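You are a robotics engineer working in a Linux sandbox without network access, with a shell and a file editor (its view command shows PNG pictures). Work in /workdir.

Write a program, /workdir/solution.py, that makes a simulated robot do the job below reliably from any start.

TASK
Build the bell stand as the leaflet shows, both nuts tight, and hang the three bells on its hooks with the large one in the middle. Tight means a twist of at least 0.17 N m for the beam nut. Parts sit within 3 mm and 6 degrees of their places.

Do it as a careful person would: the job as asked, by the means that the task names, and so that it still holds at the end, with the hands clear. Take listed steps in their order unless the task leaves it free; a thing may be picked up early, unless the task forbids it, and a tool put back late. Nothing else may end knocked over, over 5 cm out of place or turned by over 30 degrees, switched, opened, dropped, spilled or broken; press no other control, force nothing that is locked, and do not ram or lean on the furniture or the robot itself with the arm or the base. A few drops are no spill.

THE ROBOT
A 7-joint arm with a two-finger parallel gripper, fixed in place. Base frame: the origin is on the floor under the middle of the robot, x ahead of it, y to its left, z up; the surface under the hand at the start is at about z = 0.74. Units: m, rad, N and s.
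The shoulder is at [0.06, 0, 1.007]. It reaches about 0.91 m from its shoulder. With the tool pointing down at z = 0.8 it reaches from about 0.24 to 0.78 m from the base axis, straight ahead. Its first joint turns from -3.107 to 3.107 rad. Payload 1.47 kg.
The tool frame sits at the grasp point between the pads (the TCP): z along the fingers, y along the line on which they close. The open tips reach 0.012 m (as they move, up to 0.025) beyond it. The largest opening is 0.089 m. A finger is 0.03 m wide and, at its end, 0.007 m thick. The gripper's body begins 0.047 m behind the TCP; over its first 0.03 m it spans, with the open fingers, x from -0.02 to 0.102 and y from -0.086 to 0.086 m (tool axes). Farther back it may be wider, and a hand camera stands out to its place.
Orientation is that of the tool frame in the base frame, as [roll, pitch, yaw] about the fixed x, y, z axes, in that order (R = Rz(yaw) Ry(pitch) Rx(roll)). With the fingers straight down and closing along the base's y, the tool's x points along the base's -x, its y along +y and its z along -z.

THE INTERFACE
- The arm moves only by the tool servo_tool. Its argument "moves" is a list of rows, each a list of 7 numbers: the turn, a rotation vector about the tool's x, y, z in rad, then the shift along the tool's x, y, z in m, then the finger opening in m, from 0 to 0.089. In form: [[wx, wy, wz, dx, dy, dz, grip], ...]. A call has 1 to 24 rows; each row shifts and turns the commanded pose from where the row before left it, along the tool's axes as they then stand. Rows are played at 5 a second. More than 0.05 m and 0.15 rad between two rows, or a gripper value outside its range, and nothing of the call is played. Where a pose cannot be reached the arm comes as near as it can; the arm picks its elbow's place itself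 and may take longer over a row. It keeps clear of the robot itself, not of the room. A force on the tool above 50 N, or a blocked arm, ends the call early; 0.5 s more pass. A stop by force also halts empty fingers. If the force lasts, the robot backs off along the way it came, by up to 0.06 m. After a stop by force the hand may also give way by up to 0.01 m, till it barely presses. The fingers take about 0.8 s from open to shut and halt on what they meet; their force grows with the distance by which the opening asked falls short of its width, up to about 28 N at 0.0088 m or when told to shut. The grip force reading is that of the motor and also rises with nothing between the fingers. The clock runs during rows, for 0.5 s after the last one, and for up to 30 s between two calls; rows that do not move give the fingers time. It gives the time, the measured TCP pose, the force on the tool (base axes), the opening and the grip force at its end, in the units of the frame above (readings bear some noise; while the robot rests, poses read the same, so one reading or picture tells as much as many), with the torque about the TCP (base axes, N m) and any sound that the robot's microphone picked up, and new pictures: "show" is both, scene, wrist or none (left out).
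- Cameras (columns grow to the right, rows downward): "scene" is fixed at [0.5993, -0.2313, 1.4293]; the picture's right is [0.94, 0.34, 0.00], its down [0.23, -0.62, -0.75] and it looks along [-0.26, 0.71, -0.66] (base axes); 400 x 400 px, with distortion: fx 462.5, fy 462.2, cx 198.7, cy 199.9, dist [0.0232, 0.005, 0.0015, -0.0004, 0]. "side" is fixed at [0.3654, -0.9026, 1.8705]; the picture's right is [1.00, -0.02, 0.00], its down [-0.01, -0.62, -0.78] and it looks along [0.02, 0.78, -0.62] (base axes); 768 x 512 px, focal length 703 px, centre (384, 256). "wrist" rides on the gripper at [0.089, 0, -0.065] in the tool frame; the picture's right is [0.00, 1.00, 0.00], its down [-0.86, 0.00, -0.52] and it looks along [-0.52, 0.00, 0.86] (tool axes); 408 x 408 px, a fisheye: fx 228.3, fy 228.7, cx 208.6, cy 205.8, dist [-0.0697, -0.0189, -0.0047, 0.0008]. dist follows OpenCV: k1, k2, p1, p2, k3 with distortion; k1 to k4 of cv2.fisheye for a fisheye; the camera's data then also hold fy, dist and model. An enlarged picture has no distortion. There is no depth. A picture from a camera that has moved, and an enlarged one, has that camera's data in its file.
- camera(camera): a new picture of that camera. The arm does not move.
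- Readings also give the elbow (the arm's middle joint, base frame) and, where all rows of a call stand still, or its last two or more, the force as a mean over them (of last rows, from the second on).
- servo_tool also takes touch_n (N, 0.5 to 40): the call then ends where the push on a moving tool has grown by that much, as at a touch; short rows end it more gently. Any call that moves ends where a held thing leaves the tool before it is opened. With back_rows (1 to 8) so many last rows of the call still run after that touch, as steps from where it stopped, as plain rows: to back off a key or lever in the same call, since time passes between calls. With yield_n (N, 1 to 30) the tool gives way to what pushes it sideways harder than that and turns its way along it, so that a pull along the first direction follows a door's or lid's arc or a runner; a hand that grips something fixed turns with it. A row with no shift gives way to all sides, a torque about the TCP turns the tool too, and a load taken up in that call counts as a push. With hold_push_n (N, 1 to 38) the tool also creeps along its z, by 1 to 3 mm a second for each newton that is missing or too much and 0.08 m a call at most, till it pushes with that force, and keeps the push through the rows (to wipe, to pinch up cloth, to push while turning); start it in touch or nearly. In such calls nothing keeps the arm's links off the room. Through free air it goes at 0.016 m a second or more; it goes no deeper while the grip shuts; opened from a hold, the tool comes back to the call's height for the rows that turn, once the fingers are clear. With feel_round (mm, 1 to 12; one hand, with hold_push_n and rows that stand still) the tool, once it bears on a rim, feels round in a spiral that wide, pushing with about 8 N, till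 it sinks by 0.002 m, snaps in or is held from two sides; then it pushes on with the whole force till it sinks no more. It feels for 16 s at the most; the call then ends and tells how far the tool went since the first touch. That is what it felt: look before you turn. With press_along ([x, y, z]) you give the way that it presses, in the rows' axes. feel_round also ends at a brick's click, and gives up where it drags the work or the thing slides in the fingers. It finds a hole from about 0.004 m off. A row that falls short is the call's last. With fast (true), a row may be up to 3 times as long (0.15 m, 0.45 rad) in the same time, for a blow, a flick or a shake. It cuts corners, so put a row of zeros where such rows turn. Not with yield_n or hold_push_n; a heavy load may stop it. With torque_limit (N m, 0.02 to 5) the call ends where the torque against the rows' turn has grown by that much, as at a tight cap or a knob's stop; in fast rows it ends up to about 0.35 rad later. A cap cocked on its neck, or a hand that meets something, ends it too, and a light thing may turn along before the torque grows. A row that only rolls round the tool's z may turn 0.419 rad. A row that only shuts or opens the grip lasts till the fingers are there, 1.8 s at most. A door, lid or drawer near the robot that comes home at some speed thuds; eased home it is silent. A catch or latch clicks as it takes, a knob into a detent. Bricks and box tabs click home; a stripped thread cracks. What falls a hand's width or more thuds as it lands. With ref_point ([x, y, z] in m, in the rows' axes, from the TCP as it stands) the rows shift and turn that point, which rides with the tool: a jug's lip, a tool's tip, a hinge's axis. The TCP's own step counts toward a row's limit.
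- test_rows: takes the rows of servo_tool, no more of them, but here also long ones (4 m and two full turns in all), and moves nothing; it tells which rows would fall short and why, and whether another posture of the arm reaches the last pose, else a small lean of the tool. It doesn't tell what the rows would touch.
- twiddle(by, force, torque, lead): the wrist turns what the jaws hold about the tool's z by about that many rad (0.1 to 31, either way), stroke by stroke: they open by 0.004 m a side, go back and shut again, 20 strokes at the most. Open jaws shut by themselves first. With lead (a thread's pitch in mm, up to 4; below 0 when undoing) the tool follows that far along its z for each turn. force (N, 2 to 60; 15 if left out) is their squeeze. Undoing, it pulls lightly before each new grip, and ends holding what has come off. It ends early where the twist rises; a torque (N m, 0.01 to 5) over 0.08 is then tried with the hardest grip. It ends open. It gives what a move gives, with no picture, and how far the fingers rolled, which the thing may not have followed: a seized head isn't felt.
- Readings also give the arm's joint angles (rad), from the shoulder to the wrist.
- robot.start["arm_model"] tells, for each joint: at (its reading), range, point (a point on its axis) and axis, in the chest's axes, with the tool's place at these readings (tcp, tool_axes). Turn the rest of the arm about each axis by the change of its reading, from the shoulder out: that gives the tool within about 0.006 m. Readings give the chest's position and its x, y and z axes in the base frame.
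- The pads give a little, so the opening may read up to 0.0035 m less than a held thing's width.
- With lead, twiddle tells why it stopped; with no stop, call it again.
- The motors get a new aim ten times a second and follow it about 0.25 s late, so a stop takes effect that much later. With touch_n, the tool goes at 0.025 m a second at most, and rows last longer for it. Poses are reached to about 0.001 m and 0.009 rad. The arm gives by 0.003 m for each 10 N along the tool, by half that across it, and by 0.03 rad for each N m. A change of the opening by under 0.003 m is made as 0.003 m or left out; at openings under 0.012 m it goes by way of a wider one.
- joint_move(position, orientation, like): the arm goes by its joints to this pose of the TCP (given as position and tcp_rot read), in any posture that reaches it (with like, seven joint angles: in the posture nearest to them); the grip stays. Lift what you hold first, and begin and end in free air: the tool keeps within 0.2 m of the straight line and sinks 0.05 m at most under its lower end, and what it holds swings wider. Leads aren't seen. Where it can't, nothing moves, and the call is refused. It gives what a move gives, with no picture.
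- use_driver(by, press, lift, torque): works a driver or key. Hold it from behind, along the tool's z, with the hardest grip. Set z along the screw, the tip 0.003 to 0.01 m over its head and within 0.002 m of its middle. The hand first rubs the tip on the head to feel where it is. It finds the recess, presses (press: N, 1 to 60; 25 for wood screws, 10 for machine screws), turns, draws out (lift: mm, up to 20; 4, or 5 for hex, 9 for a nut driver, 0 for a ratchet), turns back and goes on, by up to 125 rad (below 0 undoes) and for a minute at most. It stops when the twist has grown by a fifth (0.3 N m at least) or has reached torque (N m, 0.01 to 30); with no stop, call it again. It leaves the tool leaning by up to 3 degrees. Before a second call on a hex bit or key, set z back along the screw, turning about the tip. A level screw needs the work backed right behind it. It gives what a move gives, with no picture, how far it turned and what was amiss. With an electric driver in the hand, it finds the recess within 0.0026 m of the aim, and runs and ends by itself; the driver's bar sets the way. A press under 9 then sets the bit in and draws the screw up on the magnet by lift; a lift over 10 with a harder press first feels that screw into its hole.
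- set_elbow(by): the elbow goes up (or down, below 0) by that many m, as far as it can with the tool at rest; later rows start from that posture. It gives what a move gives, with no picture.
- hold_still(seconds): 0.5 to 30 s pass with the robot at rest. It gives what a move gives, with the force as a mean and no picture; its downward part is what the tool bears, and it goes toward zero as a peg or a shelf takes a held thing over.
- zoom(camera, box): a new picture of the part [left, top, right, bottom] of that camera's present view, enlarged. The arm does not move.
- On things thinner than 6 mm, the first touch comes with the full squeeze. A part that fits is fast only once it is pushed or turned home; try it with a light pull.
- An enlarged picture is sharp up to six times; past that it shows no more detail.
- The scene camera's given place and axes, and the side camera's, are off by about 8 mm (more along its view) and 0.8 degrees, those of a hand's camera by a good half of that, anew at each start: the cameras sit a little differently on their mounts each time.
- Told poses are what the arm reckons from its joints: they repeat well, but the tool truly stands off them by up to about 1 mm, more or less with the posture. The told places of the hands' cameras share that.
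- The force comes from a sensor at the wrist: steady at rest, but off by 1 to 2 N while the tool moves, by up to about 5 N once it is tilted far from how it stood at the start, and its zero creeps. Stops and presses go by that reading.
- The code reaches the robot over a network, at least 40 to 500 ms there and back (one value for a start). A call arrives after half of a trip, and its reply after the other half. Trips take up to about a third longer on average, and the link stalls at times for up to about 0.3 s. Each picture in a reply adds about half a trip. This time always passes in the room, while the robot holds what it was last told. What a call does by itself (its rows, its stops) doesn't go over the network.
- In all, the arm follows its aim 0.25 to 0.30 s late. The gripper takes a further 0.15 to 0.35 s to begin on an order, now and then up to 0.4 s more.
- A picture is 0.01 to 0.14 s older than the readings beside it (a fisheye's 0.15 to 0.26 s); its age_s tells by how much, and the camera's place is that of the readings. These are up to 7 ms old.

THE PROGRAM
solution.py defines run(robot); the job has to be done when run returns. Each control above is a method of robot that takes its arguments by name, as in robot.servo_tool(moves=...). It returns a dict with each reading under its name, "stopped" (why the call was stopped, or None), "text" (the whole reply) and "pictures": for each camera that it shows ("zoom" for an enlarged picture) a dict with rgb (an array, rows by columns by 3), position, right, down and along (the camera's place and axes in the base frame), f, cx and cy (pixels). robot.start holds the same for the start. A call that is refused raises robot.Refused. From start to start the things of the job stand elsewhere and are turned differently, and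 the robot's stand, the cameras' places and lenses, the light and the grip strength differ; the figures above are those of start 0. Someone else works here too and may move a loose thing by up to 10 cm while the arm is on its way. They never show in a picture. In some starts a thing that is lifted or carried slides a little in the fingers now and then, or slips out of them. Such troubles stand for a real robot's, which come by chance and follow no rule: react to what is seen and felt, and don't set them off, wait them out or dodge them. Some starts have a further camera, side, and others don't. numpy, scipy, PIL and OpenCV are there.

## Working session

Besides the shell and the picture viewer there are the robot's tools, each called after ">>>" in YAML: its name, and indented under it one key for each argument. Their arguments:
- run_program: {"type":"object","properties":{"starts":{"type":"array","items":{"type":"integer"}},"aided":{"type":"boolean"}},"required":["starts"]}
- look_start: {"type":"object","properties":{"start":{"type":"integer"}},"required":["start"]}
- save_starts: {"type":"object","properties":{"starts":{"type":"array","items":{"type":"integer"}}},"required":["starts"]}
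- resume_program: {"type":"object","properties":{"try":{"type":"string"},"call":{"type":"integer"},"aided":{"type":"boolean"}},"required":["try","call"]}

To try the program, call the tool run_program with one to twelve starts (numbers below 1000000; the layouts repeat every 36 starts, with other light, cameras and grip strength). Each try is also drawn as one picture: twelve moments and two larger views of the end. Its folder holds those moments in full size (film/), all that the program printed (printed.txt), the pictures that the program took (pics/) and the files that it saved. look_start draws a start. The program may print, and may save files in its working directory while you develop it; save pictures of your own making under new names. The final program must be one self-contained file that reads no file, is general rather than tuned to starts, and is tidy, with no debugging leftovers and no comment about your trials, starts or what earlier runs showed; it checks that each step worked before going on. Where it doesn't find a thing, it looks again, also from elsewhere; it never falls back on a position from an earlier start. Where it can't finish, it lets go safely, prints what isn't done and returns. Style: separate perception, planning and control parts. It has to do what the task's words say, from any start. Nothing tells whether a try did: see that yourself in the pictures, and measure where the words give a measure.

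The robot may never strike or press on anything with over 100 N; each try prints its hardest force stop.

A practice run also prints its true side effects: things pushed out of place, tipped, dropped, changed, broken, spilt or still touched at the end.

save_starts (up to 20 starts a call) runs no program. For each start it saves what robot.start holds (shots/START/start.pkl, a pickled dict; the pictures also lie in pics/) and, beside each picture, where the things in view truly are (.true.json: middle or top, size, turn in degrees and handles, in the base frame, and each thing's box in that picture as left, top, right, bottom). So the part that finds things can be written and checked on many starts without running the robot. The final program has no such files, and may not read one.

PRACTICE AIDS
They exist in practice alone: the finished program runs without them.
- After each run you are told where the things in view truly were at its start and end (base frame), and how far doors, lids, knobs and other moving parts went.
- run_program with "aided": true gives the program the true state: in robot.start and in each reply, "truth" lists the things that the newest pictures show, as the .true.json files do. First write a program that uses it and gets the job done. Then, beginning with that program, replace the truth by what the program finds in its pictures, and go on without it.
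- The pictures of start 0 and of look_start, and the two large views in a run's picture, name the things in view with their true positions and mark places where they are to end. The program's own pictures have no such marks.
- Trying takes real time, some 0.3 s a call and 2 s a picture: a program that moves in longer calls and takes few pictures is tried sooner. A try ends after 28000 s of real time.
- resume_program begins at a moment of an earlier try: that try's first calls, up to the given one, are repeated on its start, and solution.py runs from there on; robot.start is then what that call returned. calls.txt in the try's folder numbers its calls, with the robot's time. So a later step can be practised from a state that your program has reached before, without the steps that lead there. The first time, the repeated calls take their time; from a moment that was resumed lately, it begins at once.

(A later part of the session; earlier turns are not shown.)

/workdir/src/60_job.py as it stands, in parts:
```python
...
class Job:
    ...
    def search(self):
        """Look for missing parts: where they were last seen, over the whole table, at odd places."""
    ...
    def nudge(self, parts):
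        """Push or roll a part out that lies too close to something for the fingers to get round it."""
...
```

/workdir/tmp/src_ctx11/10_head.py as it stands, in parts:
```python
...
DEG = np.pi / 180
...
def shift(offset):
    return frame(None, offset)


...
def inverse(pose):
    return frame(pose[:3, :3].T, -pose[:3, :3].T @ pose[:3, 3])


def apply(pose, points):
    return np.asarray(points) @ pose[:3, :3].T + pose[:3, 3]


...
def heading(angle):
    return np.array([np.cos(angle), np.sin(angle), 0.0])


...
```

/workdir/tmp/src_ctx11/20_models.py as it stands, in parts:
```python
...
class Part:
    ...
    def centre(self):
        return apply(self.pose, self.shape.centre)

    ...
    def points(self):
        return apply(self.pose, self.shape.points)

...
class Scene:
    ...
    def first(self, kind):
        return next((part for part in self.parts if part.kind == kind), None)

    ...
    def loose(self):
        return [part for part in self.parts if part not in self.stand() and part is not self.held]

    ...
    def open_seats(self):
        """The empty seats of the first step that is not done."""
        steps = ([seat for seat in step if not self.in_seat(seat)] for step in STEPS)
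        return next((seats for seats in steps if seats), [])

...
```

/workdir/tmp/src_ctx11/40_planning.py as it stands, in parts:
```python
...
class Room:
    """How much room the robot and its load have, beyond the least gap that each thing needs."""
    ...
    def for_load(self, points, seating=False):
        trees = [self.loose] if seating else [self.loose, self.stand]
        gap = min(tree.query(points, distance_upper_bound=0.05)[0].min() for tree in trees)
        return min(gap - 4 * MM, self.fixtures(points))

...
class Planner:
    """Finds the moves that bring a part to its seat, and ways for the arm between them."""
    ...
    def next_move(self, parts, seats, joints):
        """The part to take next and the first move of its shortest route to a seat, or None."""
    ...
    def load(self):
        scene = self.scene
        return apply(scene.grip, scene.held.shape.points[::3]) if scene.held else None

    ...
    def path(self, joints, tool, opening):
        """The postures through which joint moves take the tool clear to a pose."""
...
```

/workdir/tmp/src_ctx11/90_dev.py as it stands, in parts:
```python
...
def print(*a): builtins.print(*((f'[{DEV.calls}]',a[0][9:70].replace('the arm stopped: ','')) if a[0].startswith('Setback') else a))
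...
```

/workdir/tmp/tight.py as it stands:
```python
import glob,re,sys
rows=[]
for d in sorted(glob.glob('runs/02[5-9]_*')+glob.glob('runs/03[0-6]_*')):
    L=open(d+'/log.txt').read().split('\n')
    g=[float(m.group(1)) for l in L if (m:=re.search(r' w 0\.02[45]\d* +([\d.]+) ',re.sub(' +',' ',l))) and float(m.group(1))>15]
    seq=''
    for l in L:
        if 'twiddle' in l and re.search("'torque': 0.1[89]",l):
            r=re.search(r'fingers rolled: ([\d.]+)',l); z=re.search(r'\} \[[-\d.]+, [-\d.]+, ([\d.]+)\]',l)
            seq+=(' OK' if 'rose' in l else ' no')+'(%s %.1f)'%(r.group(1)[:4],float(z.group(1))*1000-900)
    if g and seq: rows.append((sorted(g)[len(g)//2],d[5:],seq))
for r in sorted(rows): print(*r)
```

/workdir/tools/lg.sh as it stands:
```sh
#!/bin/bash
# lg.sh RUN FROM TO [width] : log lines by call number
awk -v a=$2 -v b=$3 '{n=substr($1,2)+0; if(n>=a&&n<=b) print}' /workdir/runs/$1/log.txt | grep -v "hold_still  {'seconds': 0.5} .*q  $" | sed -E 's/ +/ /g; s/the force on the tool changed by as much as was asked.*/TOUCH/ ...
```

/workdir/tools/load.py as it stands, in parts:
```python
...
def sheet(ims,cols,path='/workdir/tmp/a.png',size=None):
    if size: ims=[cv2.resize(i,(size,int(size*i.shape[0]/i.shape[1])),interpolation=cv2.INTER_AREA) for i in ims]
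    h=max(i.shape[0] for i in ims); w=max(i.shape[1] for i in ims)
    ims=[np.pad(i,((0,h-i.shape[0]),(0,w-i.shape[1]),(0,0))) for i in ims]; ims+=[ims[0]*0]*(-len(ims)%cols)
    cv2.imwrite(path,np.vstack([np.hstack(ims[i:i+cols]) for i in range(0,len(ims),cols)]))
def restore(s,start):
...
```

```bash
cd /workdir; python3 tmp/tight.py >/dev/null; sed -i "s#runs/03\[0-6\]_#runs/03[0-9]_#; s#0.1\[89\]#0.(1[89]|2|21),#" tmp/tight.py; python3 tmp/tight.py | grep 038_; tools/lg.sh 038_start121 92 170 230 | grep -v "joint_move"
```

```text
23.9 038_start124  no(0.80 8.7) OK(0.01 9.5) OK(0.27 9.0)
26.9 038_start122  OK(0.26 0.9) no(0.80 1.1) OK(0.26 0.5)
27.9 038_start117  OK(0.01 7.0) OK(0.01 4.6)
27.9 038_start118  OK(0.01 6.8) OK(0.57 3.8)
27.9 038_start119  no(0.80 6.6) OK(0.01 7.7) OK(0.01 9.3)
27.9 038_start120  OK(0.01 5.1) OK(0.01 7.6)
27.9 038_start123  OK(0.01 8.0) OK(0.19 8.7)
[92 144s] servo_tool 2 [0.044,0.5341,0.8865] F [-0.1,0.0,-0.2] T [0.0,0.0,-0.01] w 0.0327 0.0 q 
[93 147s] servo_tool 10 {'touch_n': 4.0} [0.0433,0.5344,0.8407] F [-0.2,-0.1,0.2] T [0.03,-0.03,0.0] w 0.0327 0.0 q 
[94 149s] servo_tool 3 [0.0433,0.5343,0.8408] F [-0.3,-0.03,0.28] T [0.0,-0.04,-0.01] w 0.0183 27.9 q 
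[94 149s] STEP held ['second pillar']
[95 150s] servo_tool 5 {'touch_n': 12.0} [0.0432,0.5344,0.8614] F [-0.3,-0.1,-2.5] T [0.02,-0.03,-0.01] w 0.0183 27.9 q 
[97 152s] fit pillar held [ 0.94 156.4 ] moved [-0.3 0.2 0.4] [-0.2 0.4 -0. ] [0.0437,0.5349,0.8116] yaw -0.1 tilt 0.4 ERR [-1.3,-0.1,-0.4] true yaw 41.0 tilt 0
[97 152s] LOW [1,1,1,1,1,1,1,2,2,8,9,17,17,17,17] 0.3s
[98 154s] servo_tool 6 [0.1175,0.5718,0.8537] F [-0.1,-0.1,-1.9] T [0.03,-0.01,-0.01] w 0.0183 27.5 q 
[99 158s] servo_tool 11 [0.166,0.609,1.0089] F [0.1,0.1,-2.8] T [-0.01,0.02,-0.01] w 0.0183 27.9 q 
[100 159s] servo_tool 3 [0.1951,0.6304,1.0091] F [-0.3,-0.1,-2.1] T [0.03,-0.04,-0.01] w 0.0183 27.8 q 
[102 160s] scan gone [] missing [] 0.1s
[103 160s] fit base [ 0.97 228.8 ] moved [-0.1 -0.1 0.3] [-0. -0. -0.] [0.2528,0.5548,0.8128] yaw 127.5 tilt 0.0 ERR [-2.2,-0.2,-0.2] true yaw 127.0 tilt 0
[104 160s] fit pillar held [ 1. 65.3] moved [ 0.2 0. -0.3] [-0. -0.1 0. ] [0.195,0.6305,0.9598] yaw 7.6 tilt 0.2 ERR [-2.0,0.5,-0.2] true yaw 49.0 tilt 0
[105 163s] servo_tool 5 [0.1951,0.6306,0.991] F [-0.4,0.0,-2.0] T [0.01,-0.05,-0.01] w 0.0183 27.8 q 
[107 166s] servo_tool 1 [0.1949,0.6297,0.9919] F [-0.8,-0.3,-1.8] T [0.04,-0.06,-0.01] w 0.0183 27.8 q 
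[108 167s] short 126.3
[109 173s] servo_tool 24 {'touch_n': 5.0} [0.1955,0.6298,0.8737] F [0.2,0.3,-2.2] T [0.0,0.05,-0.01] w 0.0183 27.9 q 
[110 174s] servo_tool 3 {'touch_n': 5.0} [0.1954,0.6302,0.8646] F [-0.2,0.4,-2.0] T [0.07,-0.03,0.0] w 0.0183 27.8 q stopped in row 3: TOUCH
[111 175s] short -0.1
[112 177s] servo_tool 3 [0.1956,0.6297,0.8647] F [-0.17,0.11,-0.58] T [-0.01,0.0,-0.01] w 0.0327 0.1 q 
[113 181s] servo_tool 15 {'touch_n': 12.0} [0.1953,0.6295,0.9352] F [0.0,-0.1,-0.2] T [0.01,0.01,-0.01] w 0.0327 0.1 q 
[115 182s] fit pillar [ 1. 98.4] moved [-0.1 -0.7 0.1] [-0.1 0.1 -0. ] [0.1949,0.6295,0.816] yaw 7.5 tilt 0.1 ERR [-2.1,-0.5,-0.0] true yaw 49.0 tilt 0
[115 182s] STEP ['beam']
[115 182s] PLAN beam [0.114 0.789 0.762] drag 5 lean 45 -> [0.075 0.731 0.74 ] lean 45 cost 11.1 0.4s
[116 185s] servo_tool 3 [0.1954,0.6296,0.9355] F [-0.03,-0.03,-0.34] T [0.02,0.0,-0.01] w 0.0189 0.1 q 
[122 193s] identify [0.173 0.826 0.76 ] ('beam','[0.1835,0.843,0.7616] yaw 154.4 tilt 0.0 ERR [-1.5,-1.0,-0.4] true yaw 154.0 tilt 0',array([ 0.99,170. ]))
[122 193s] scan gone [('beam',array([0.114,0.789,0.762]))] missing [] 1.6s
[122 193s] STEP ['beam']
[122 193s] STEP ['beam']
[122 193s] PLAN none 0.1s
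[122 193s] NUDGE None 6.6s
[122 193s] raise no way was found to move the beam
[122 193s] STEP ['beam']
[124 206s] servo_tool 3 [0.118,0.7302,0.9586] F [-0.15,0.06,0.43] T [-0.04,0.03,-0.03] w 0.0888 0.1 q 
[129 212s] EXAMINE beam 0.13 2 0.98 [0.1829,0.8427,0.7616] yaw 154.4 tilt 0.0 ERR [-2.1,-1.3,-0.4] true yaw 154.0 tilt 0 rel [ 271. -120. 22.] 5.2s
[135 225s] EXAMINE beam 0.02 2 0.96 [0.183,0.8429,0.7616] yaw 154.4 tilt 0.0 ERR [-2.0,-1.1,-0.4] true yaw 154.0 tilt 0 rel [ 271. -120. 22.] 2.5s
[135 225s] STEP ['beam']
[135 225s] PLAN none 0.1s
[135 225s] STEP ['beam']
[135 225s] PLAN none 0.1s
[135 225s] NUDGE (array([0.154,0.852,0.78 ]),array([ 0.013,-0.03 ,0. ]),False) 3.4s
[136 234s] servo_tool 3 [0.1206,0.7365,0.9532] F [-0.14,0.02,0.62] T [-0.05,0.04,-0.03] w 0.0 22.0 q 
[139 237s] scan gone [] missing [] 0.1s
[140 237s] fit beam [ 0.95 216. ] moved [ 0.1 -0. -0.1] [ 0. 0. -0.] [0.1831,0.8429,0.7615] yaw 154.4 tilt 0.0 ERR [-1.9,-1.1,-0.5] true yaw 154.0 tilt 0
[141 239s] servo_tool 2 [0.1309,0.8211,0.803] F [0.2,0.0,0.6] T [-0.06,0.1,0.0] w 0.0 21.6 q 
[142 241s] servo_tool 10 {'touch_n': 4.0} [0.1385,0.8312,0.7946] F [-0.5,-0.7,0.6] T [-0.11,0.1,-0.05] w 0.0 21.5 q stopped in row 5: TOUCH
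[142 241s] raise the fingers met something on their way in
[144 245s] servo_tool 8 {'touch_n': 12.0} [0.1181,0.8033,0.8155] F [0.1,0.0,0.4] T [-0.05,0.07,-0.01] w 0.0 21.9 q 
[144 245s] STEP ['beam']
[146 249s] servo_tool 3 [0.1243,0.7151,0.9586] F [0.13,-0.07,0.38] T [-0.05,0.07,0.0] w 0.0888 0.0 q 
[159 267s] EXAMINE beam 0.13 4 0.98 [0.183,0.8428,0.7616] yaw 154.4 tilt 0.0 ERR [-2.0,-1.2,-0.4] true yaw 154.0 tilt 0 rel [ 271. -120. 22.] 10.0s
[165 285s] EXAMINE beam 0.02 2 0.95 [0.1832,0.8429,0.7616] yaw 154.4 tilt 0.0 ERR [-1.8,-1.1,-0.4] true yaw 154.0 tilt 0 rel [ 271. -120. 22.] 2.7s
[165 285s] STEP ['beam']
[165 285s] PLAN none 0.1s
[165 285s] STEP ['beam']
[165 285s] PLAN none 0.1s
[165 285s] NUDGE None 7.7s
[165 285s] raise no way was found to move the beam
[166 298s] END cpu 59s pics 52
```

View /workdir/runs/038_start121/film.png

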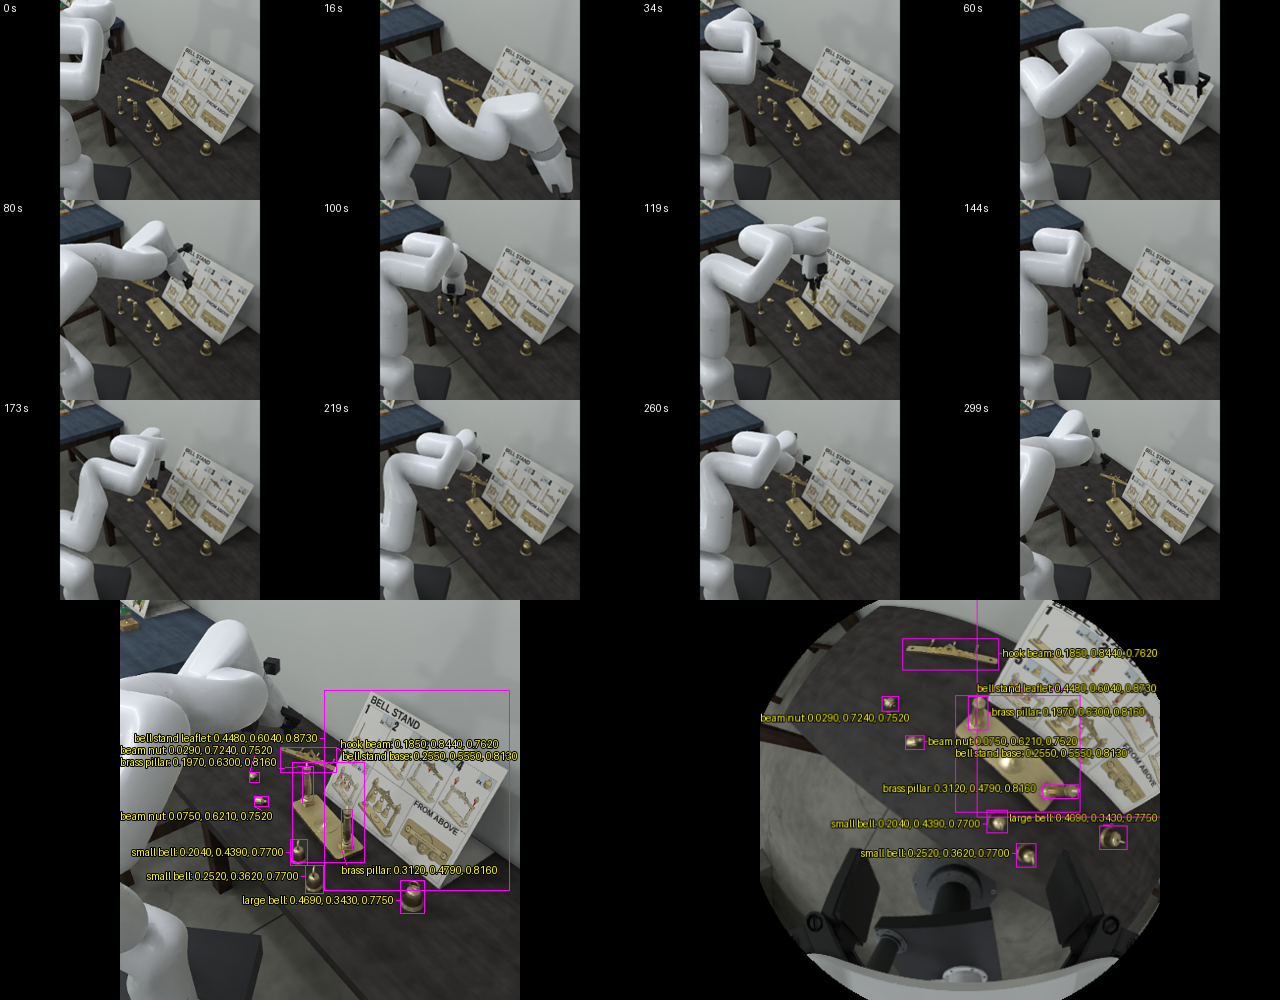

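```bash
cd /workdir && grep -h -B0 "scan gone \[(" runs/0[23]*/log.txt | wc -l; cat > tmp/moved.py <<'EOF'
import glob,re,numpy as np
for d in sorted(glob.glob('runs/02[5-9]_*')+glob.glob('runs/03*_*')):
    try: L=open(d+'/log.txt').read().split('\n')
    except: continue
    for i,l in enumerate(L):
        m=re.search(r"scan gone \[\('([a-z ]+)', array\(\[(.*?)\]",l)
        if m:
            a=np.array([float(x) for x in m.group(2).split(',')])
            prev=[x for x in L[max(0,i-4):i] if 'identify' in x and m.group(1) in x]
            plan=[x for x in L[max(0,i-14):i] if 'PLAN' in x]
            if prev and plan:
                b=np.array(eval(re.search(r"'(\[.*?\])",prev[-1]).group(1)))
                r=lambda p:np.hypot(p[0]-.06,p[1])
                print(d[5:],l.split(']')[0],m.group(1),a,'d',((b-a)[:2]*1e3).round(),round(np.linalg.norm(b-a)*1e3),'r %.3f->%.3f'%(r(a),r(b)))
EOF
python3 tmp/moved.py; cat tools/kin2.py; cat tools/load.py
```

```text
127
025_start16 [304 966s small bell [0.457 0.035 0.769] d [-69.  43.] 81 r 0.399->0.338
025_start25 [55 95s nut [0.598 0.151 0.752] d [-7. -5.] 9 r 0.559->0.551
025_start25 [87 160s pillar [0.469 0.538 0.792] d [ -8. -11.] 14 r 0.676->0.662
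025_start25 [219 423s small bell [ 0.501 -0.1    0.769] d [-64.  20.] 67 r 0.452->0.386
026_start37 [153 279s nut [0.37  0.459 0.755] d [16. -2.] 16 r 0.554->0.561
026_start37 [252 462s nut [0.37  0.459 0.755] d [16. -3.] 16 r 0.554->0.561
026_start38 [143 213s nut [0.14  0.448 0.751] d [-9. 64.] 64 r 0.455->0.517
026_start43 [176 268s nut [0.466 0.513 0.757] d [63. -9.] 63 r 0.654->0.688
026_start47 [338 918s large bell [0.574 0.321 0.775] d [-7. 81.] 82 r 0.606->0.647
027_start48 [138 226s beam [0.667 0.589 0.761] d [-1. 80.] 80 r 0.846->0.902
027_start57 [227 372s nut [0.136 0.607 0.757] d [ 11. -59.] 60 r 0.612->0.555
029_start38 [274 575s nut [0.133 0.633 0.752] d [-79. -18.] 81 r 0.637->0.615
029_start50 [340 954s large bell [0.383 0.287 0.775] d [  1. -62.] 62 r 0.432->0.395
030_start75 [326 723s nut [0.171 0.574 0.757] d [-38. -60.] 71 r 0.585->0.519
030_start80 [139 242s beam [0.128 0.641 0.762] d [119.   1.] 119 r 0.645->0.668
033_start83 [123 172s beam [0.205 0.798 0.761] d [ 4. -8.] 9 r 0.811->0.804
033_start84 [122 191s beam [0.667 0.588 0.761] d [59. 12.] 61 r 0.845->0.897
033_start86 [213 382s nut [0.177 0.506 0.751] d [-17. -60.] 63 r 0.519->0.457
033_start89 [173 317s nut [0.169 0.433 0.751] d [-8. 49.] 49 r 0.447->0.492
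038_start121 [122 193s beam [0.114 0.789 0.762] d [69. 54.] 88 r 0.791->0.852
038_start122 [292 660s nut [0.078 0.629 0.755] d [ 53. -32.] 62 r 0.629->0.601
exec(open('/workdir/tools/kin.py').read().split("def dry(")[0])
def dry(st,sc,draw=None):
    arm=Arm(st); pl=Planner(sc,arm); q=arm.home.copy(); out=[]; T=time.time(); tot=np.zeros(2)
    for step in STEPS:
        while True:
            seats=[x for x in step if not sc.in_seat(x)]
            if not seats: break
            parts=[p for p in sc.loose() if p.kind in {x.kind for x in seats}]
            try:
                part,mv=pl.next_move(parts,seats,q) or 1/0; tool=part.pose@inverse(mv.grasp.grip)
                pl.path(q,tool@BACK_OFF,mv.grasp.opening); stops=pl.way_to_goal(part,mv); info=''
                if not mv.grasp.drag:
                    sc.held,sc.grip=part,mv.grasp.grip
                    w=pl.low_way(LIFT@tool,stops[0],round(mv.grasp.width,3))
                    if w is None: pl.path(arm.solve([LIFT@tool])[0][0],stops[0],round(mv.grasp.width,3)); info='NOLOW'
                    else:
                        ps=[Part(part.kind,x@sc.grip) for x in straight_way([LIFT@tool]+w,0.005,1)]; h=np.array([p.points[:,2].min()-sc.table for p in ps]); c=np.array([p.centre for p in ps]); ds=np.linalg.norm(np.diff(c,axis=0),axis=1)
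                        info=f'{ds.sum()*100:.0f}/{ds[h[1:]>.04].sum()*100:.0f}'; tot+=(ds.sum(),ds[h[1:]>.04].sum())
                    sc.held=None
            except Trouble as e:
                out.append(f'!!!FAIL {seats[0].kind} {e}'); return out,time.time()-T
            out.append(f"{part.kind[:2]}{'D' if mv.grasp.drag else ''}{'' if mv.seat else 'T'}:{info}")
            part.pose=mv.goal if mv.seat else pl.at_rest(mv.goal); part.seat=mv.seat; q=arm.solve([stops[-1]@BACK_OFF])[0][0]
            if len(out)>20: return out+['!!!LOOP'],0
    return out+[str(tot.round(2))],time.time()-T
for s in map(int,sys.argv[1:]):
    st,sc=layout(s); o,t=dry(st,sc); print(s,' '.join(o),round(t),flush=True)
import glob, pickle, sys, os, time, json
for f in sorted(glob.glob('/workdir/src/[1-8]*.py')): exec(compile(open(f).read(),f,'exec'))
np.set_printoptions(suppress=True,linewidth=200,precision=4)
def overlay(view,parts,colour=(0,255,0),im=None):
    if im is None: im=view.image[...,2::-1].clip(0,255).astype(np.uint8).copy()
    for p in parts:
        for u in outline(view,p.shape,p.pose)[1]: im[int(u[1]+.5),int(u[0]+.5)]=colour
    return im
def sheet(ims,cols,path='/workdir/tmp/a.png',size=None):
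    if size: ims=[cv2.resize(i,(size,int(size*i.shape[0]/i.shape[1])),interpolation=cv2.INTER_AREA) for i in ims]
    h=max(i.shape[0] for i in ims); w=max(i.shape[1] for i in ims)
    ims=[np.pad(i,((0,h-i.shape[0]),(0,w-i.shape[1]),(0,0))) for i in ims]; ims+=[ims[0]*0]*(-len(ims)%cols)
    cv2.imwrite(path,np.vstack([np.hstack(ims[i:i+cols]) for i in range(0,len(ims),cols)]))
def restore(s,start):
    sc=Scene(); cam=HandCamera(start,Arm(start))
    sc.parts=[Part(k,p) for k,p,_ in s['parts']]
    for p,x in zip(sc.parts,s['parts']): p.seat=Seat(*x[2]) if x[2] else None
    sc.held=None if s['held'] is None else sc.parts[s['held']]
    sc.grip,sc.table,sc.leaflet,sc.wall=s['grip'],s['table'],s['leaflet'],s['wall']
    if s['ground']: sc.ground=Solid.__new__(Solid); sc.ground.__dict__.update(s['ground'])
    cam.error,cam.tint=s['error'][:6],s['tint']; cam.arm.offsets=s.get('offsets',np.zeros(7))
    return sc,cam
def at(run,call):
    d=f'/workdir/runs/{run}/dbg/'; start=pickle.load(open(d+'start.pkl','rb'))
    f=d+f'{call:04d}.pkl'
    if os.path.exists(f):
        pic,op,s,*rest=pickle.load(open(f,'rb')); sc,cam=restore(s,start); v=View(pic,cam,op,s['joints']); v.truth=rest[0] if rest else None
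    else: s=pickle.load(open(d+f'state_{call:04d}.pkl','rb')); sc,cam=restore(s,start); v=None
    return start,s,sc,v
```

```bash
cd /workdir && tools/lg.sh 038_start122 0 999 250 | grep -E "calibrated|twiddle|fit nut " | cut -c1-250; cat tools/kin.py
```

```text
[35 52s] calibrated True [ 1.9 -2.2 4.1 -0.5 -6.8 0.5] [ 0. 0.2 -0.5 0.6 0.3] 0.7377 [0.375,0.4568,0.8106] yaw 136.3 tilt 0.3 ERR [-1.0,0.8,-2.4] true yaw -44.0 tilt 0 [1.0,0.9,0.99,0.99,0.95,0.96]
[146 219s] fit nut [ 1. 204.] moved [-1. -0.2 -0. ] [ 0.4 0.3 -2.2] [0.1754,0.5065,0.7497] yaw -54.8 tilt 92.5 ERR [-0.6,-0.5,-2.3] true yaw -55.0 tilt 93
[152 228s] fit nut held [ 0.97 172. ] moved [-0.5 -0.1 0.7] [ 0. -0.1 -0.3] [0.1752,0.5064,0.769] yaw -54.6 tilt 92.6 ERR [-0.8,-0.6,-3.0] true yaw -48.0 tilt 93
[164 243s] fit nut held [ 0.95 51.3 ] moved [-0.1 0.1 0.2] [-0. -0.4 0.1] [0.1763,0.5325,0.7757] yaw 7.3 tilt 11.8 ERR [-0.7,0.5,-2.3] true yaw -173.0 tilt 12
[170 252s] fit nut [ 0.85 189.5 ] [0.85,0.85,0.85] moved [-1. -0.4 -0.2] [-0. -0. -0.] [0.1725,0.5318,0.7545] yaw 7.3 tilt 0.0 ERR [-1.5,-0.2,-2.5] true yaw -173.0 tilt 0
[174 256s] fit nut [ 0.9 422.2] [0.9,0.89,0.9] moved [ 1.1 0.4 -0.8] [-0. 0. 0.] [0.1736,0.5321,0.7539] yaw 7.3 tilt 0.0 ERR [-0.4,0.1,-3.1] true yaw -173.0 tilt 0
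[180 265s] fit nut held [ 0.93 215.3 ] moved [-0.5 -0. 1.1] [ 0.1 -0.1 -0.1] [0.1733,0.5319,0.7741] yaw 7.4 tilt 0.1 ERR [-1.7,-0.1,-2.9] true yaw -173.0 tilt 0
[191 281s] fit nut held [ 0.92 126.5 ] moved [ 0.3 -0.1 -0.1] [-0. 0.2 0. ] [0.4442,0.3906,0.9239] yaw -103.6 tilt 0.2 ERR [0.2,0.6,-2.1] true yaw 75.0 tilt 0
[201 298s] fit nut [ 0.91 131.1 ] moved [ 0.2 0.4 -0.8] [-0. -0. -0.] [0.4442,0.3913,0.8983] yaw -103.8 tilt 0.1 ERR [0.2,0.3,-1.7] true yaw 15.0 tilt 0
[204 301s] fit nut [ 0.9 141.5] moved [-0.3 0.4 -0.6] [ 0.1 -0. -0. ] [0.444,0.3917,0.8976] yaw -103.8 tilt 0.1 ERR [-0.0,0.7,-2.4] true yaw 15.0 tilt 0
[208 367s] twiddle {'by': 30.0,'torque': 0.08,'lead': 1.0} [0.4437,0.3912,0.9053] F [-0.14,0.41,0.34] T [-0.05,0.0,0.0] w 0.0381 0.1 q fingers rolled: 16.406 | strokes: 6
[209 430s] twiddle {'by': 30.0,'torque': 0.08,'lead': 1.0} [0.4435,0.3909,0.9015] F [-0.14,0.37,-0.21] T [-0.04,-0.01,0.0] w 0.0381 0.0 q fingers rolled: 15.708 | strokes: 6
[210 465s] twiddle {'by': 14.592445118782406,'torque': 0.08,'lead': 1.0} [0.4432,0.3913,0.9012] F [-0.28,0.18,-0.11] T [-0.04,-0.07,0.01] w 0.0381 0.0 q [0.51,0.35,0.33,1.8,-0.14,1.03,0.24] fingers rolled: 4.52 | strokes: 4 | stopped: the twist at th
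[211 513s] twiddle {'by': 10.0,'torque': 0.35,'force': 60.0} [0.444,0.3915,0.901] F [-0.18,0.19,0.3] T [-0.08,-0.09,0.0] w 0.0381 0.1 q fingers rolled: 10.001 | strokes: 5
[212 528s] twiddle {'by': 0.8,'torque': 0.21,'force': 60.0} [0.4439,0.3915,0.9009] F [-0.1,0.5,0.03] T [-0.06,-0.04,0.0] w 0.0375 0.0 q fingers rolled: 0.262 | strokes: 2 | stopped: the twist at the wrist rose to the torque asked for
[216 534s] fit nut [ 0.88 217.6 ] [0.88,0.88,0.88,0.88,0.87] moved [-0.1 -0.1 3.3] [-0.1 0.1 0. ] [0.4438,0.3917,0.892] yaw -103.8 tilt 0.1 ERR [-0.2,0.7,-2.0] true yaw 46.0 tilt 0
[221 544s] fit nut BAD [ 0.24 248. ] [0.24,0.28,0.26,0.4] moved [-4.5 0.2 -0.1] [ 0. 0. -5.1] [0.0237,0.5873,0.7479] yaw 138.1 tilt 123.0 ERR [-1.3,7.3,-4.1] true yaw -132.0 tilt 93
[257 610s] fit nut [ 1. 205.] moved [-0.4 0.1 0. ] [ 0.5 -0.5 -0. ] [0.0237,0.5799,0.7498] yaw -132.5 tilt 91.7 ERR [-1.3,-0.1,-2.2] true yaw -132.0 tilt 93
[263 619s] fit nut held [ 0.94 173. ] moved [-0.5 0.1 1. ] [-0. 0.4 0.7] [0.0241,0.5801,0.7682] yaw -133.1 tilt 92.1 ERR [-0.9,-0.9,-3.8] true yaw -124.0 tilt 93
[271 630s] fit nut held [ 0.9 174. ] moved [ 0.5 0. -0.6] [-0. 0.8 -0.1] [0.0755,0.6293,0.7757] yaw 167.9 tilt 12.9 ERR [-0.5,0.3,-1.3] true yaw -13.0 tilt 13
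[277 640s] fit nut [ 1. 213.] moved [-0.3 0.7 1.1] [-0. 0. 0.] [0.0774,0.6299,0.7558] yaw 167.9 tilt 0.0 ERR [-0.6,0.9,-1.2] true yaw -13.0 tilt 0
[282 644s] fit nut [ 0.9 419.7] moved [ 0.2 -1. -1.9] [ 0. 0. -0.] [0.0776,0.6289,0.7539] yaw 167.9 tilt 0.0 ERR [-0.4,-0.1,-3.1] true yaw -13.0 tilt 0
[296 664s] fit nut [ 0.9 416.5] moved [0.4 0.2 0.6] [ 0. 0. -0.] [0.1316,0.5969,0.7538] yaw -0.0 tilt 0.0 ERR [-1.4,-0.1,-3.2] true yaw -12.0 tilt 0
[302 673s] fit nut held [ 0.98 218.3 ] moved [-1. 0.1 1.8] [-0.3 -0.6 -0.1] [0.1318,0.5969,0.7733] yaw 0.0 tilt 0.7 ERR [-1.2,-0.1,-2.7] true yaw -12.0 tilt 0
[310 682s] fit nut held [ 0.91 220.6 ] moved [-0.3 -0.2 0.2] [ 0.4 -0.7 0.2] [0.3075,0.5226,0.923] yaw -28.9 tilt 0.6 ERR [-0.5,0.6,-3.0] true yaw -41.0 tilt 1
[324 703s] fit nut [ 0.85 268.6 ] [0.85,0.85,0.85,0.85,0.84] moved [ 0.4 -0.6 -0.7] [ 0. -0. 0.] [0.3065,0.5217,0.8983] yaw -28.8 tilt 0.1 ERR [-0.5,-0.3,-1.7] true yaw -81.0 tilt 0
[327 706s] fit nut [ 0.87 326.1 ] [0.87,0.88,0.87,0.86,0.86] moved [-0.4 0.6 -0.4] [-0.1 0. -0. ] [0.3062,0.5223,0.8979] yaw -28.8 tilt 0.1 ERR [-0.8,0.3,-2.1] true yaw -81.0 tilt 0
[331 774s] twiddle {'by': 30.0,'torque': 0.08,'lead': 1.0} [0.3061,0.5216,0.9055] F [-0.46,0.48,-0.09] T [-0.12,-0.09,0.01] w 0.0381 0.1 q fingers rolled: 16.581 | strokes: 6
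[332 836s] twiddle {'by': 30.0,'torque': 0.08,'lead': 1.0} [0.3059,0.5212,0.9008] F [-0.31,0.3,0.46] T [-0.09,-0.12,0.0] w 0.0381 0.1 q fingers rolled: 15.708 | strokes: 6
[333 859s] twiddle {'by': 15.787558483866713,'torque': 0.08,'lead': 1.0} [0.3061,0.5226,0.901] F [-0.48,0.47,0.49] T [-0.08,-0.09,0.0] w 0.0381 0.1 q [0.69,0.48,0.54,1.67,-0.27,1.07,-0.38] fingers rolled: 0.768 | strokes: 2 | stopped: the twist at th
[334 906s] twiddle {'by': 10.0,'torque': 0.35,'force': 60.0} [0.3064,0.5229,0.9009] F [-0.46,0.27,0.61] T [-0.03,-0.06,0.0] w 0.0381 0.0 q [0.76,0.46,0.45,1.67,-0.22,1.06,0.17] fingers rolled: 10.001 | strokes: 5
[335 924s] twiddle {'by': 0.8,'torque': 0.21,'force': 60.0} [0.3065,0.5221,0.9011] F [-0.7,0.19,0.47] T [-0.06,-0.1,-0.01] w 0.0381 0.1 q fingers rolled: 0.803 | strokes: 2
[336 974s] twiddle {'by': 10.0,'torque': 0.35,'force': 60.0} [0.3062,0.5221,0.9006] F [-0.94,0.57,0.42] T [-0.1,-0.11,0.0] w 0.0381 0.1 q fingers rolled: 10.001 | strokes: 5
[337 988s] twiddle {'by': 0.8,'torque': 0.2,'force': 60.0} [0.3059,0.5222,0.9005] F [-0.69,0.38,0.58] T [-0.08,-0.12,0.01] w 0.0375 0.0 q fingers rolled: 0.262 | strokes: 2 | stopped: the twist at the wrist rose to the torque asked for
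[341 994s] fit nut [ 0.87 315.9 ] [0.87,0.87,0.87,0.87,0.86] moved [0.1 0.2 3.6] [-0. 0.1 -0. ] [0.3063,0.5226,0.8919] yaw -28.8 tilt 0.2 ERR [-0.7,0.6,-2.1] true yaw -73.0 tilt 0
[433 1118s] fit nut [ 0.89 308. ] [0.89,0.89,0.89,0.9,0.89] moved [-0.3 0.1 0.8] [ 0. -0. -0.] [0.4436,0.3915,0.893] yaw -103.7 tilt 0.1 ERR [-0.4,0.5,-1.0] true yaw 46.0 tilt 0
[434 1118s] fit nut [ 0.9 323.6] moved [-0.2 0.2 -0.3] [-0. -0. -0.] [0.3067,0.5225,0.8918] yaw -28.7 tilt 0.1 ERR [-0.3,0.5,-2.2] true yaw -73.0 tilt 0
# kinematic dry run of the planner on the saved layouts
exec(open('/workdir/tools/load.py').read())
def truth_part(t):
    n=t['name']; kind={'bell stand base':'base','hook beam':'beam','brass pillar':'pillar','beam nut':'nut'}.get(n,n)
    if kind not in SHAPES: return None
    sh=SHAPES[kind]; R=spin(t['yaw']*DEG*Z)@spin(t['tilt']*DEG*(Y if NUTY else X))
    return Part(kind,shift(np.array(t['centre'])-apply(R,sh.centre))@R)
NUTY=True
def layout(s):
    st=pickle.load(open(f'/workdir/shots/{s}/start.pkl','rb')); things={}
    for f in glob.glob(f'/workdir/shots/{s}/pics/*.true.json'):
        for t in json.load(open(f))['things']: things[(t['name'],tuple(t['centre']))]=t
    sc=Scene(); sc.parts=[p for p in map(truth_part,things.values()) if p]
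    for p in sc.parts: p.pose=shift((0.74-p.bottom)*Z)@p.pose
    lf=[t for t in things.values() if 'leaflet' in t['name']]
    if not lf and s<36: lf=[t for f in glob.glob(f'/workdir/shots/{s+36}/pics/*.true.json') for t in json.load(open(f))['things'] if 'leaflet' in t['name']]
    if not lf and s==5: lf=[x for l in pickle.load(open('/workdir/runs/008_start5/log.pkl','rb')) for x in l['truth'] if 'leaflet' in x['name']]
    if lf: a=(lf[0]['yaw']+90)*DEG; c=np.array(lf[0]['centre'])*(1,1,0)
    else:
        bells=np.mean([p.centre for p in sc.parts if p.kind in BELLS],0)
        if bells[1]>0.15: a=45*DEG; c=np.array([0.52,0.57,0])
        else: a=0; c=np.array([0.68,0.1,0])
        d=max((p.points@heading(a))[np.abs((p.points-c)@heading(a+np.pi/2))<0.23].max(initial=0) for p in sc.parts)+0.02+0.0965
        c=c+heading(a)*max(0,d-c@heading(a))
    sc.leaflet=shift(c+0.74*Z)@spin(a*Z)@shift(-0.0965*X); sc.mark_ground()
    sc.wall=sc.leaflet@shift(X*max(0.193+0.04*(s==1),0.012+max(apply(inverse(sc.leaflet),p.points)[:,0].max() for p in sc.parts)))
    return st,sc
def dry(st,sc,verbose=True):
    arm=Arm(st); pl=Planner(sc,arm); q=arm.home.copy(); out=[]; T=time.time()
    for step in STEPS:
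        while True:
            seats=[x for x in step if not sc.in_seat(x)]
            if not seats: break
            parts=[p for p in sc.loose() if p.kind in {x.kind for x in seats}]
            t=time.time()
            try:
                part,mv=pl.next_move(parts,seats,q); tool=part.pose@inverse(mv.grasp.grip)
                n1=len(pl.path(q,tool@BACK_OFF,mv.grasp.opening)); stops=pl.way_to_goal(part,mv); n2=0
                if not mv.grasp.drag:
                    sc.held,sc.grip=part,mv.grasp.grip
                    n2=len(pl.path(arm.solve([LIFT@tool])[0][0],stops[0],round(mv.grasp.width,3))); sc.held=None
            except Trouble as e:
                out.append(f'!!!FAIL {seats[0].kind} {e}'); return out,time.time()-T
            lean=lambda t:round(np.degrees(np.arctan2(t[2,0],-t[2,2])))
            out.append(f"{part.kind[:2]}{'D' if mv.grasp.drag else ''}{lean(tool)}>{'S' if mv.seat else 'T'}{lean(stops[-1])}({mv.cost:.1f},{n1}{n2},{time.time()-t:.0f}s)")
            part.pose=mv.goal if mv.seat else pl.at_rest(mv.goal); part.seat=mv.seat; q=arm.solve([stops[-1]@BACK_OFF])[0][0]
            if len(out)>20: return out+['!!!LOOP'],0
    return out,time.time()-T
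if __name__=='__main__':
    for s in map(int,sys.argv[1:]):
        st,sc=layout(s); o,t=dry(st,sc); print(s,' '.join(o),round(t),flush=True)
```

```bash
cd /workdir && cat > tools/moved.py <<'EOF'
# moved.py KINDS SHARD NSHARDS : displace each part as "someone" might, see whether a plan exists
exec(open('/workdir/tools/load.py').read())
def first_states():
    seen={}
    for d in sorted(glob.glob('/workdir/runs/03[0368]_*')+glob.glob('/workdir/runs/02[79]_*'),reverse=True):
        n=int(d.split('start')[1])%36
        if n not in seen and 'The stand is built' in open(d+'/printed.txt').read(): seen[n]=os.path.basename(d)
    return dict(sorted(seen.items()))
def cases(kinds):
    for n,run in first_states().items():
        done=set()
        for f in sorted(glob.glob(f'/workdir/runs/{run}/dbg/state_*.pkl')):
            call=int(f[-8:-4]); s=pickle.load(open(f,'rb'))
            if not s['ground'] or s['held'] is not None: continue
            start=pickle.load(open(f'/workdir/runs/{run}/dbg/start.pkl','rb')); sc,cam=restore(s,start); seats=sc.open_seats()
            if not seats or seats[0].kind in done: continue
            done|={x.kind for x in seats}
            for i,p in enumerate(sc.parts):
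                if p in sc.loose() and p.kind in {x.kind for x in seats} and p.kind.split()[-1] in kinds:
                    for a in range(0,360,30): yield n,run,call,i,a,s,start
def setup(s,start,i,a,dist=0.085):
    sc,cam=restore(s,start); arm=cam.arm; p=sc.parts[i]; p.pose=shift(dist*heading(a*DEG))@p.pose
    room=Room(sc,arm,p)
    if room.for_load(p.points[::3]+0.005*Z)<0.006: return None
    # on the table: no nearer to the front edge than anything stood
    front=min(apply(inverse(sc.leaflet),q.points)[:,0].min() for q in restore(s,start)[0].parts)
    if apply(inverse(sc.leaflet),p.points)[:,0].min()<front-0.03: return None
    return sc,arm,p
if __name__=='__main__':
    kinds=sys.argv[1].split(','); k,N=map(int,sys.argv[2:4])
    for j,(n,run,call,i,a,s,start) in enumerate(cases(kinds)):
        if j%N!=k: continue
        x=setup(s,start,i,a)
        if not x: continue
        sc,arm,p=x; pl=Planner(sc,arm); t=time.time(); seats=sc.open_seats()
        r=np.linalg.norm((p.centre-arm.shoulder)[:2]); rmin=np.linalg.norm((p.points-arm.shoulder)[:,:2],axis=1).min()
        m=pl.next_move([p],seats,s['joints']); res='plan' if m else 'nudge' if pl.nudge(p) else 'NONE'
        print(res,n,run,call,i,a,p.kind,f'r {r:.3f} rmin {rmin:.3f}',f'{time.time()-t:.1f}s',(f'drag {m[1].grasp.drag} cost {m[1].cost:.1f}' if m else ''),flush=True)
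EOF
export OPENBLAS_NUM_THREADS=1; (timeout 550 python3 tools/moved.py beam 0 2 > tmp/mv0.txt 2>&1 & timeout 550 python3 tools/moved.py beam 1 2 > tmp/mv1.txt 2>&1; wait); cat tmp/mv[01].txt | cut -d' ' -f1 | sort | uniq -c; grep -hv ^plan tmp/mv[01].txt | sort -k2n
```

```text
      6 NONE
      3 nudge
    206 plan
NONE 11 038_start119 117 4 60 beam r 0.886 rmin 0.843 3.8s 
NONE 13 033_start85 115 2 120 beam r 0.863 rmin 0.798 12.4s 
NONE 13 033_start85 115 2 30 beam r 0.842 rmin 0.790 5.8s 
NONE 13 033_start85 115 2 60 beam r 0.869 rmin 0.813 11.4s 
NONE 13 033_start85 115 2 90 beam r 0.876 rmin 0.816 13.5s 
NONE 24 036_start96 115 1 60 beam r 0.880 rmin 0.822 10.0s 
nudge 25 036_start97 108 1 0 beam r 0.842 rmin 0.817 5.1s 
nudge 25 036_start97 108 1 30 beam r 0.856 rmin 0.829 12.2s 
nudge 25 036_start97 108 1 60 beam r 0.849 rmin 0.818 14.0s 
```

```bash
cd /workdir && export OPENBLAS_NUM_THREADS=1; (python3 tools/moved.py nut,pillar,bell 0 2 > tmp/mw0.txt 2>&1 & python3 tools/moved.py nut,pillar,bell 1 2 > tmp/mw1.txt 2>&1; wait); cat tmp/mw[01].txt | awk '{print $1,$7}' | sort | uniq -c; grep -hv ^plan tmp/mw[01].txt | sort -k2n
```

```text
      5 NONE nut
      3 NONE pillar
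      1 nudge nut
      1 nudge pillar
    176 plan large
    425 plan nut
    385 plan pillar
    330 plan small
NONE 8 036_start116 55 6 30 pillar r 0.801 rmin 0.788 9.6s 
NONE 8 036_start116 55 8 60 pillar r 0.881 rmin 0.867 8.3s 
NONE 8 036_start116 55 8 90 pillar r 0.886 rmin 0.873 7.3s 
nudge 9 038_start117 167 6 300 nut r 0.504 rmin 0.485 3.6s 
NONE 11 038_start119 167 7 120 nut r 0.896 rmin 0.884 3.8s 
NONE 11 038_start119 167 7 30 nut r 0.903 rmin 0.890 2.5s 
NONE 11 038_start119 167 7 60 nut r 0.921 rmin 0.909 3.9s 
NONE 11 038_start119 167 7 90 nut r 0.918 rmin 0.906 4.5s 
NONE 15 038_start123 147 4 30 nut r 0.722 rmin 0.709 5.0s 
nudge 18 033_start90 54 1 30 pillar r 0.722 rmin 0.709 10.2s 
```

```bash
cd /workdir && cat > tmp/top.py <<'EOF'
import sys
src=open('/workdir/tools/moved.py').read().split("if __name__")[0]; exec(src)
def case(run,call,i,a,dist=0.085):
    d=f'/workdir/runs/{run}/dbg/'; s=pickle.load(open(d+f'state_{call:04d}.pkl','rb')); start=pickle.load(open(d+'start.pkl','rb'))
    if i is None:
        sc,cam=restore(s,start); return sc,cam.arm,sc.first('beam'),s
    return (*setup(s,start,i,a,dist),s)
def top(sc,arm,p,extra=(),size=400,span=0.5):
    im=np.full((size,size,3),40,np.uint8); c=p.centre[:2]
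    px=lambda q:np.round(np.column_stack([size/2-(q[:,1]-c[1])/span*size,size/2-(q[:,0]-c[0])/span*size])).astype(np.int32)
    cv2.fillConvexPoly(im,px(apply(sc.leaflet,[(0,-.21,0),(0,.21,0),(.193,.21,0),(.193,-.21,0)])),(200,200,200))
    cv2.polylines(im,[px(apply(sc.wall,[(0,-2,0),(0,2,0)]))],False,(255,0,0),2)
    for r in (0.7,0.8,0.9): cv2.polylines(im,[px(arm.shoulder+r*np.array([heading(a) for a in np.arange(-1,3,.02)]))],False,(90,90,90),1)
    for pts,col in [(q.points,(0,255,0) if q is p else (0,200,255)) for q in sc.parts]+[(e,(0,0,255)) for e in extra]:
        for u in px(pts):
            if (u>=0).all() and (u<size).all(): im[u[1],u[0]]=col
    return im
CASES=[('038_start121',122,None,0),('038_start119',117,4,60),('033_start85',115,2,120),('033_start85',115,2,30),('033_start85',115,2,90),('036_start96',115,1,60),('036_start97',108,1,30),
('036_start116',55,6,30),('036_start116',55,8,60),('038_start117',167,6,300),('038_start123',147,4,30),('033_start90',54,1,30)]
if __name__=='__main__' and len(sys.argv)>1:
    sheet([top(*case(*c)[:3],size=300) for c in CASES],4)
EOF
python3 tmp/top.py x
```

```text
Traceback (most recent call last):
  File "/workdir/tmp/top.py", line 21, in <module>
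    sheet([top(*case(*c)[:3],size=300) for c in CASES],4)
           ~~~^^^^^^^^^^^^^^^^^^^^^^^^
  File "/workdir/tmp/top.py", line 9, in top
    im=np.full((size,size,3),40,np.uint8); c=p.centre[:2]
                                             ^^^^^^^^
AttributeError: 'NoneType' object has no attribute 'centre'
```

View /workdir/tmp/a.png

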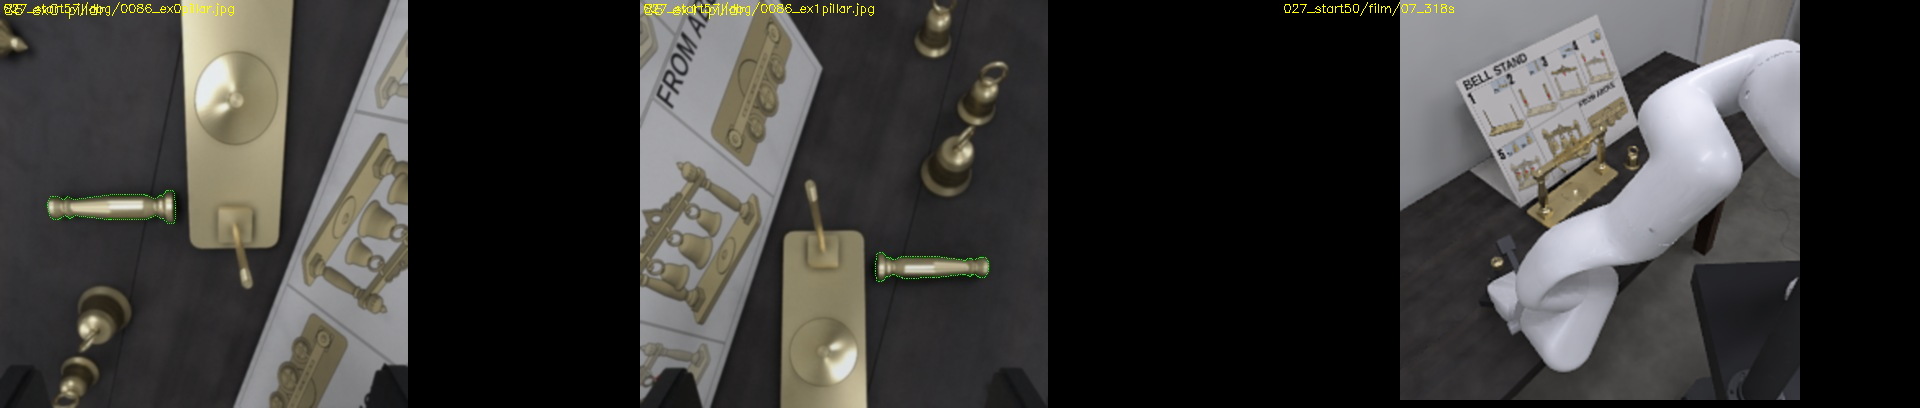

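```bash
cd /workdir && ls runs/038_start121/dbg/state_01[1-6]*; sed -i "s/('038_start121',122,None,0)/('038_start121',135,None,0)/" tmp/top.py && python3 tmp/top.py x
```

```text
runs/038_start121/dbg/state_0115.pkl
runs/038_start121/dbg/state_0122.pkl
runs/038_start121/dbg/state_0135.pkl
runs/038_start121/dbg/state_0144.pkl
runs/038_start121/dbg/state_0165.pkl
runs/038_start121/dbg/state_0166.pkl
```

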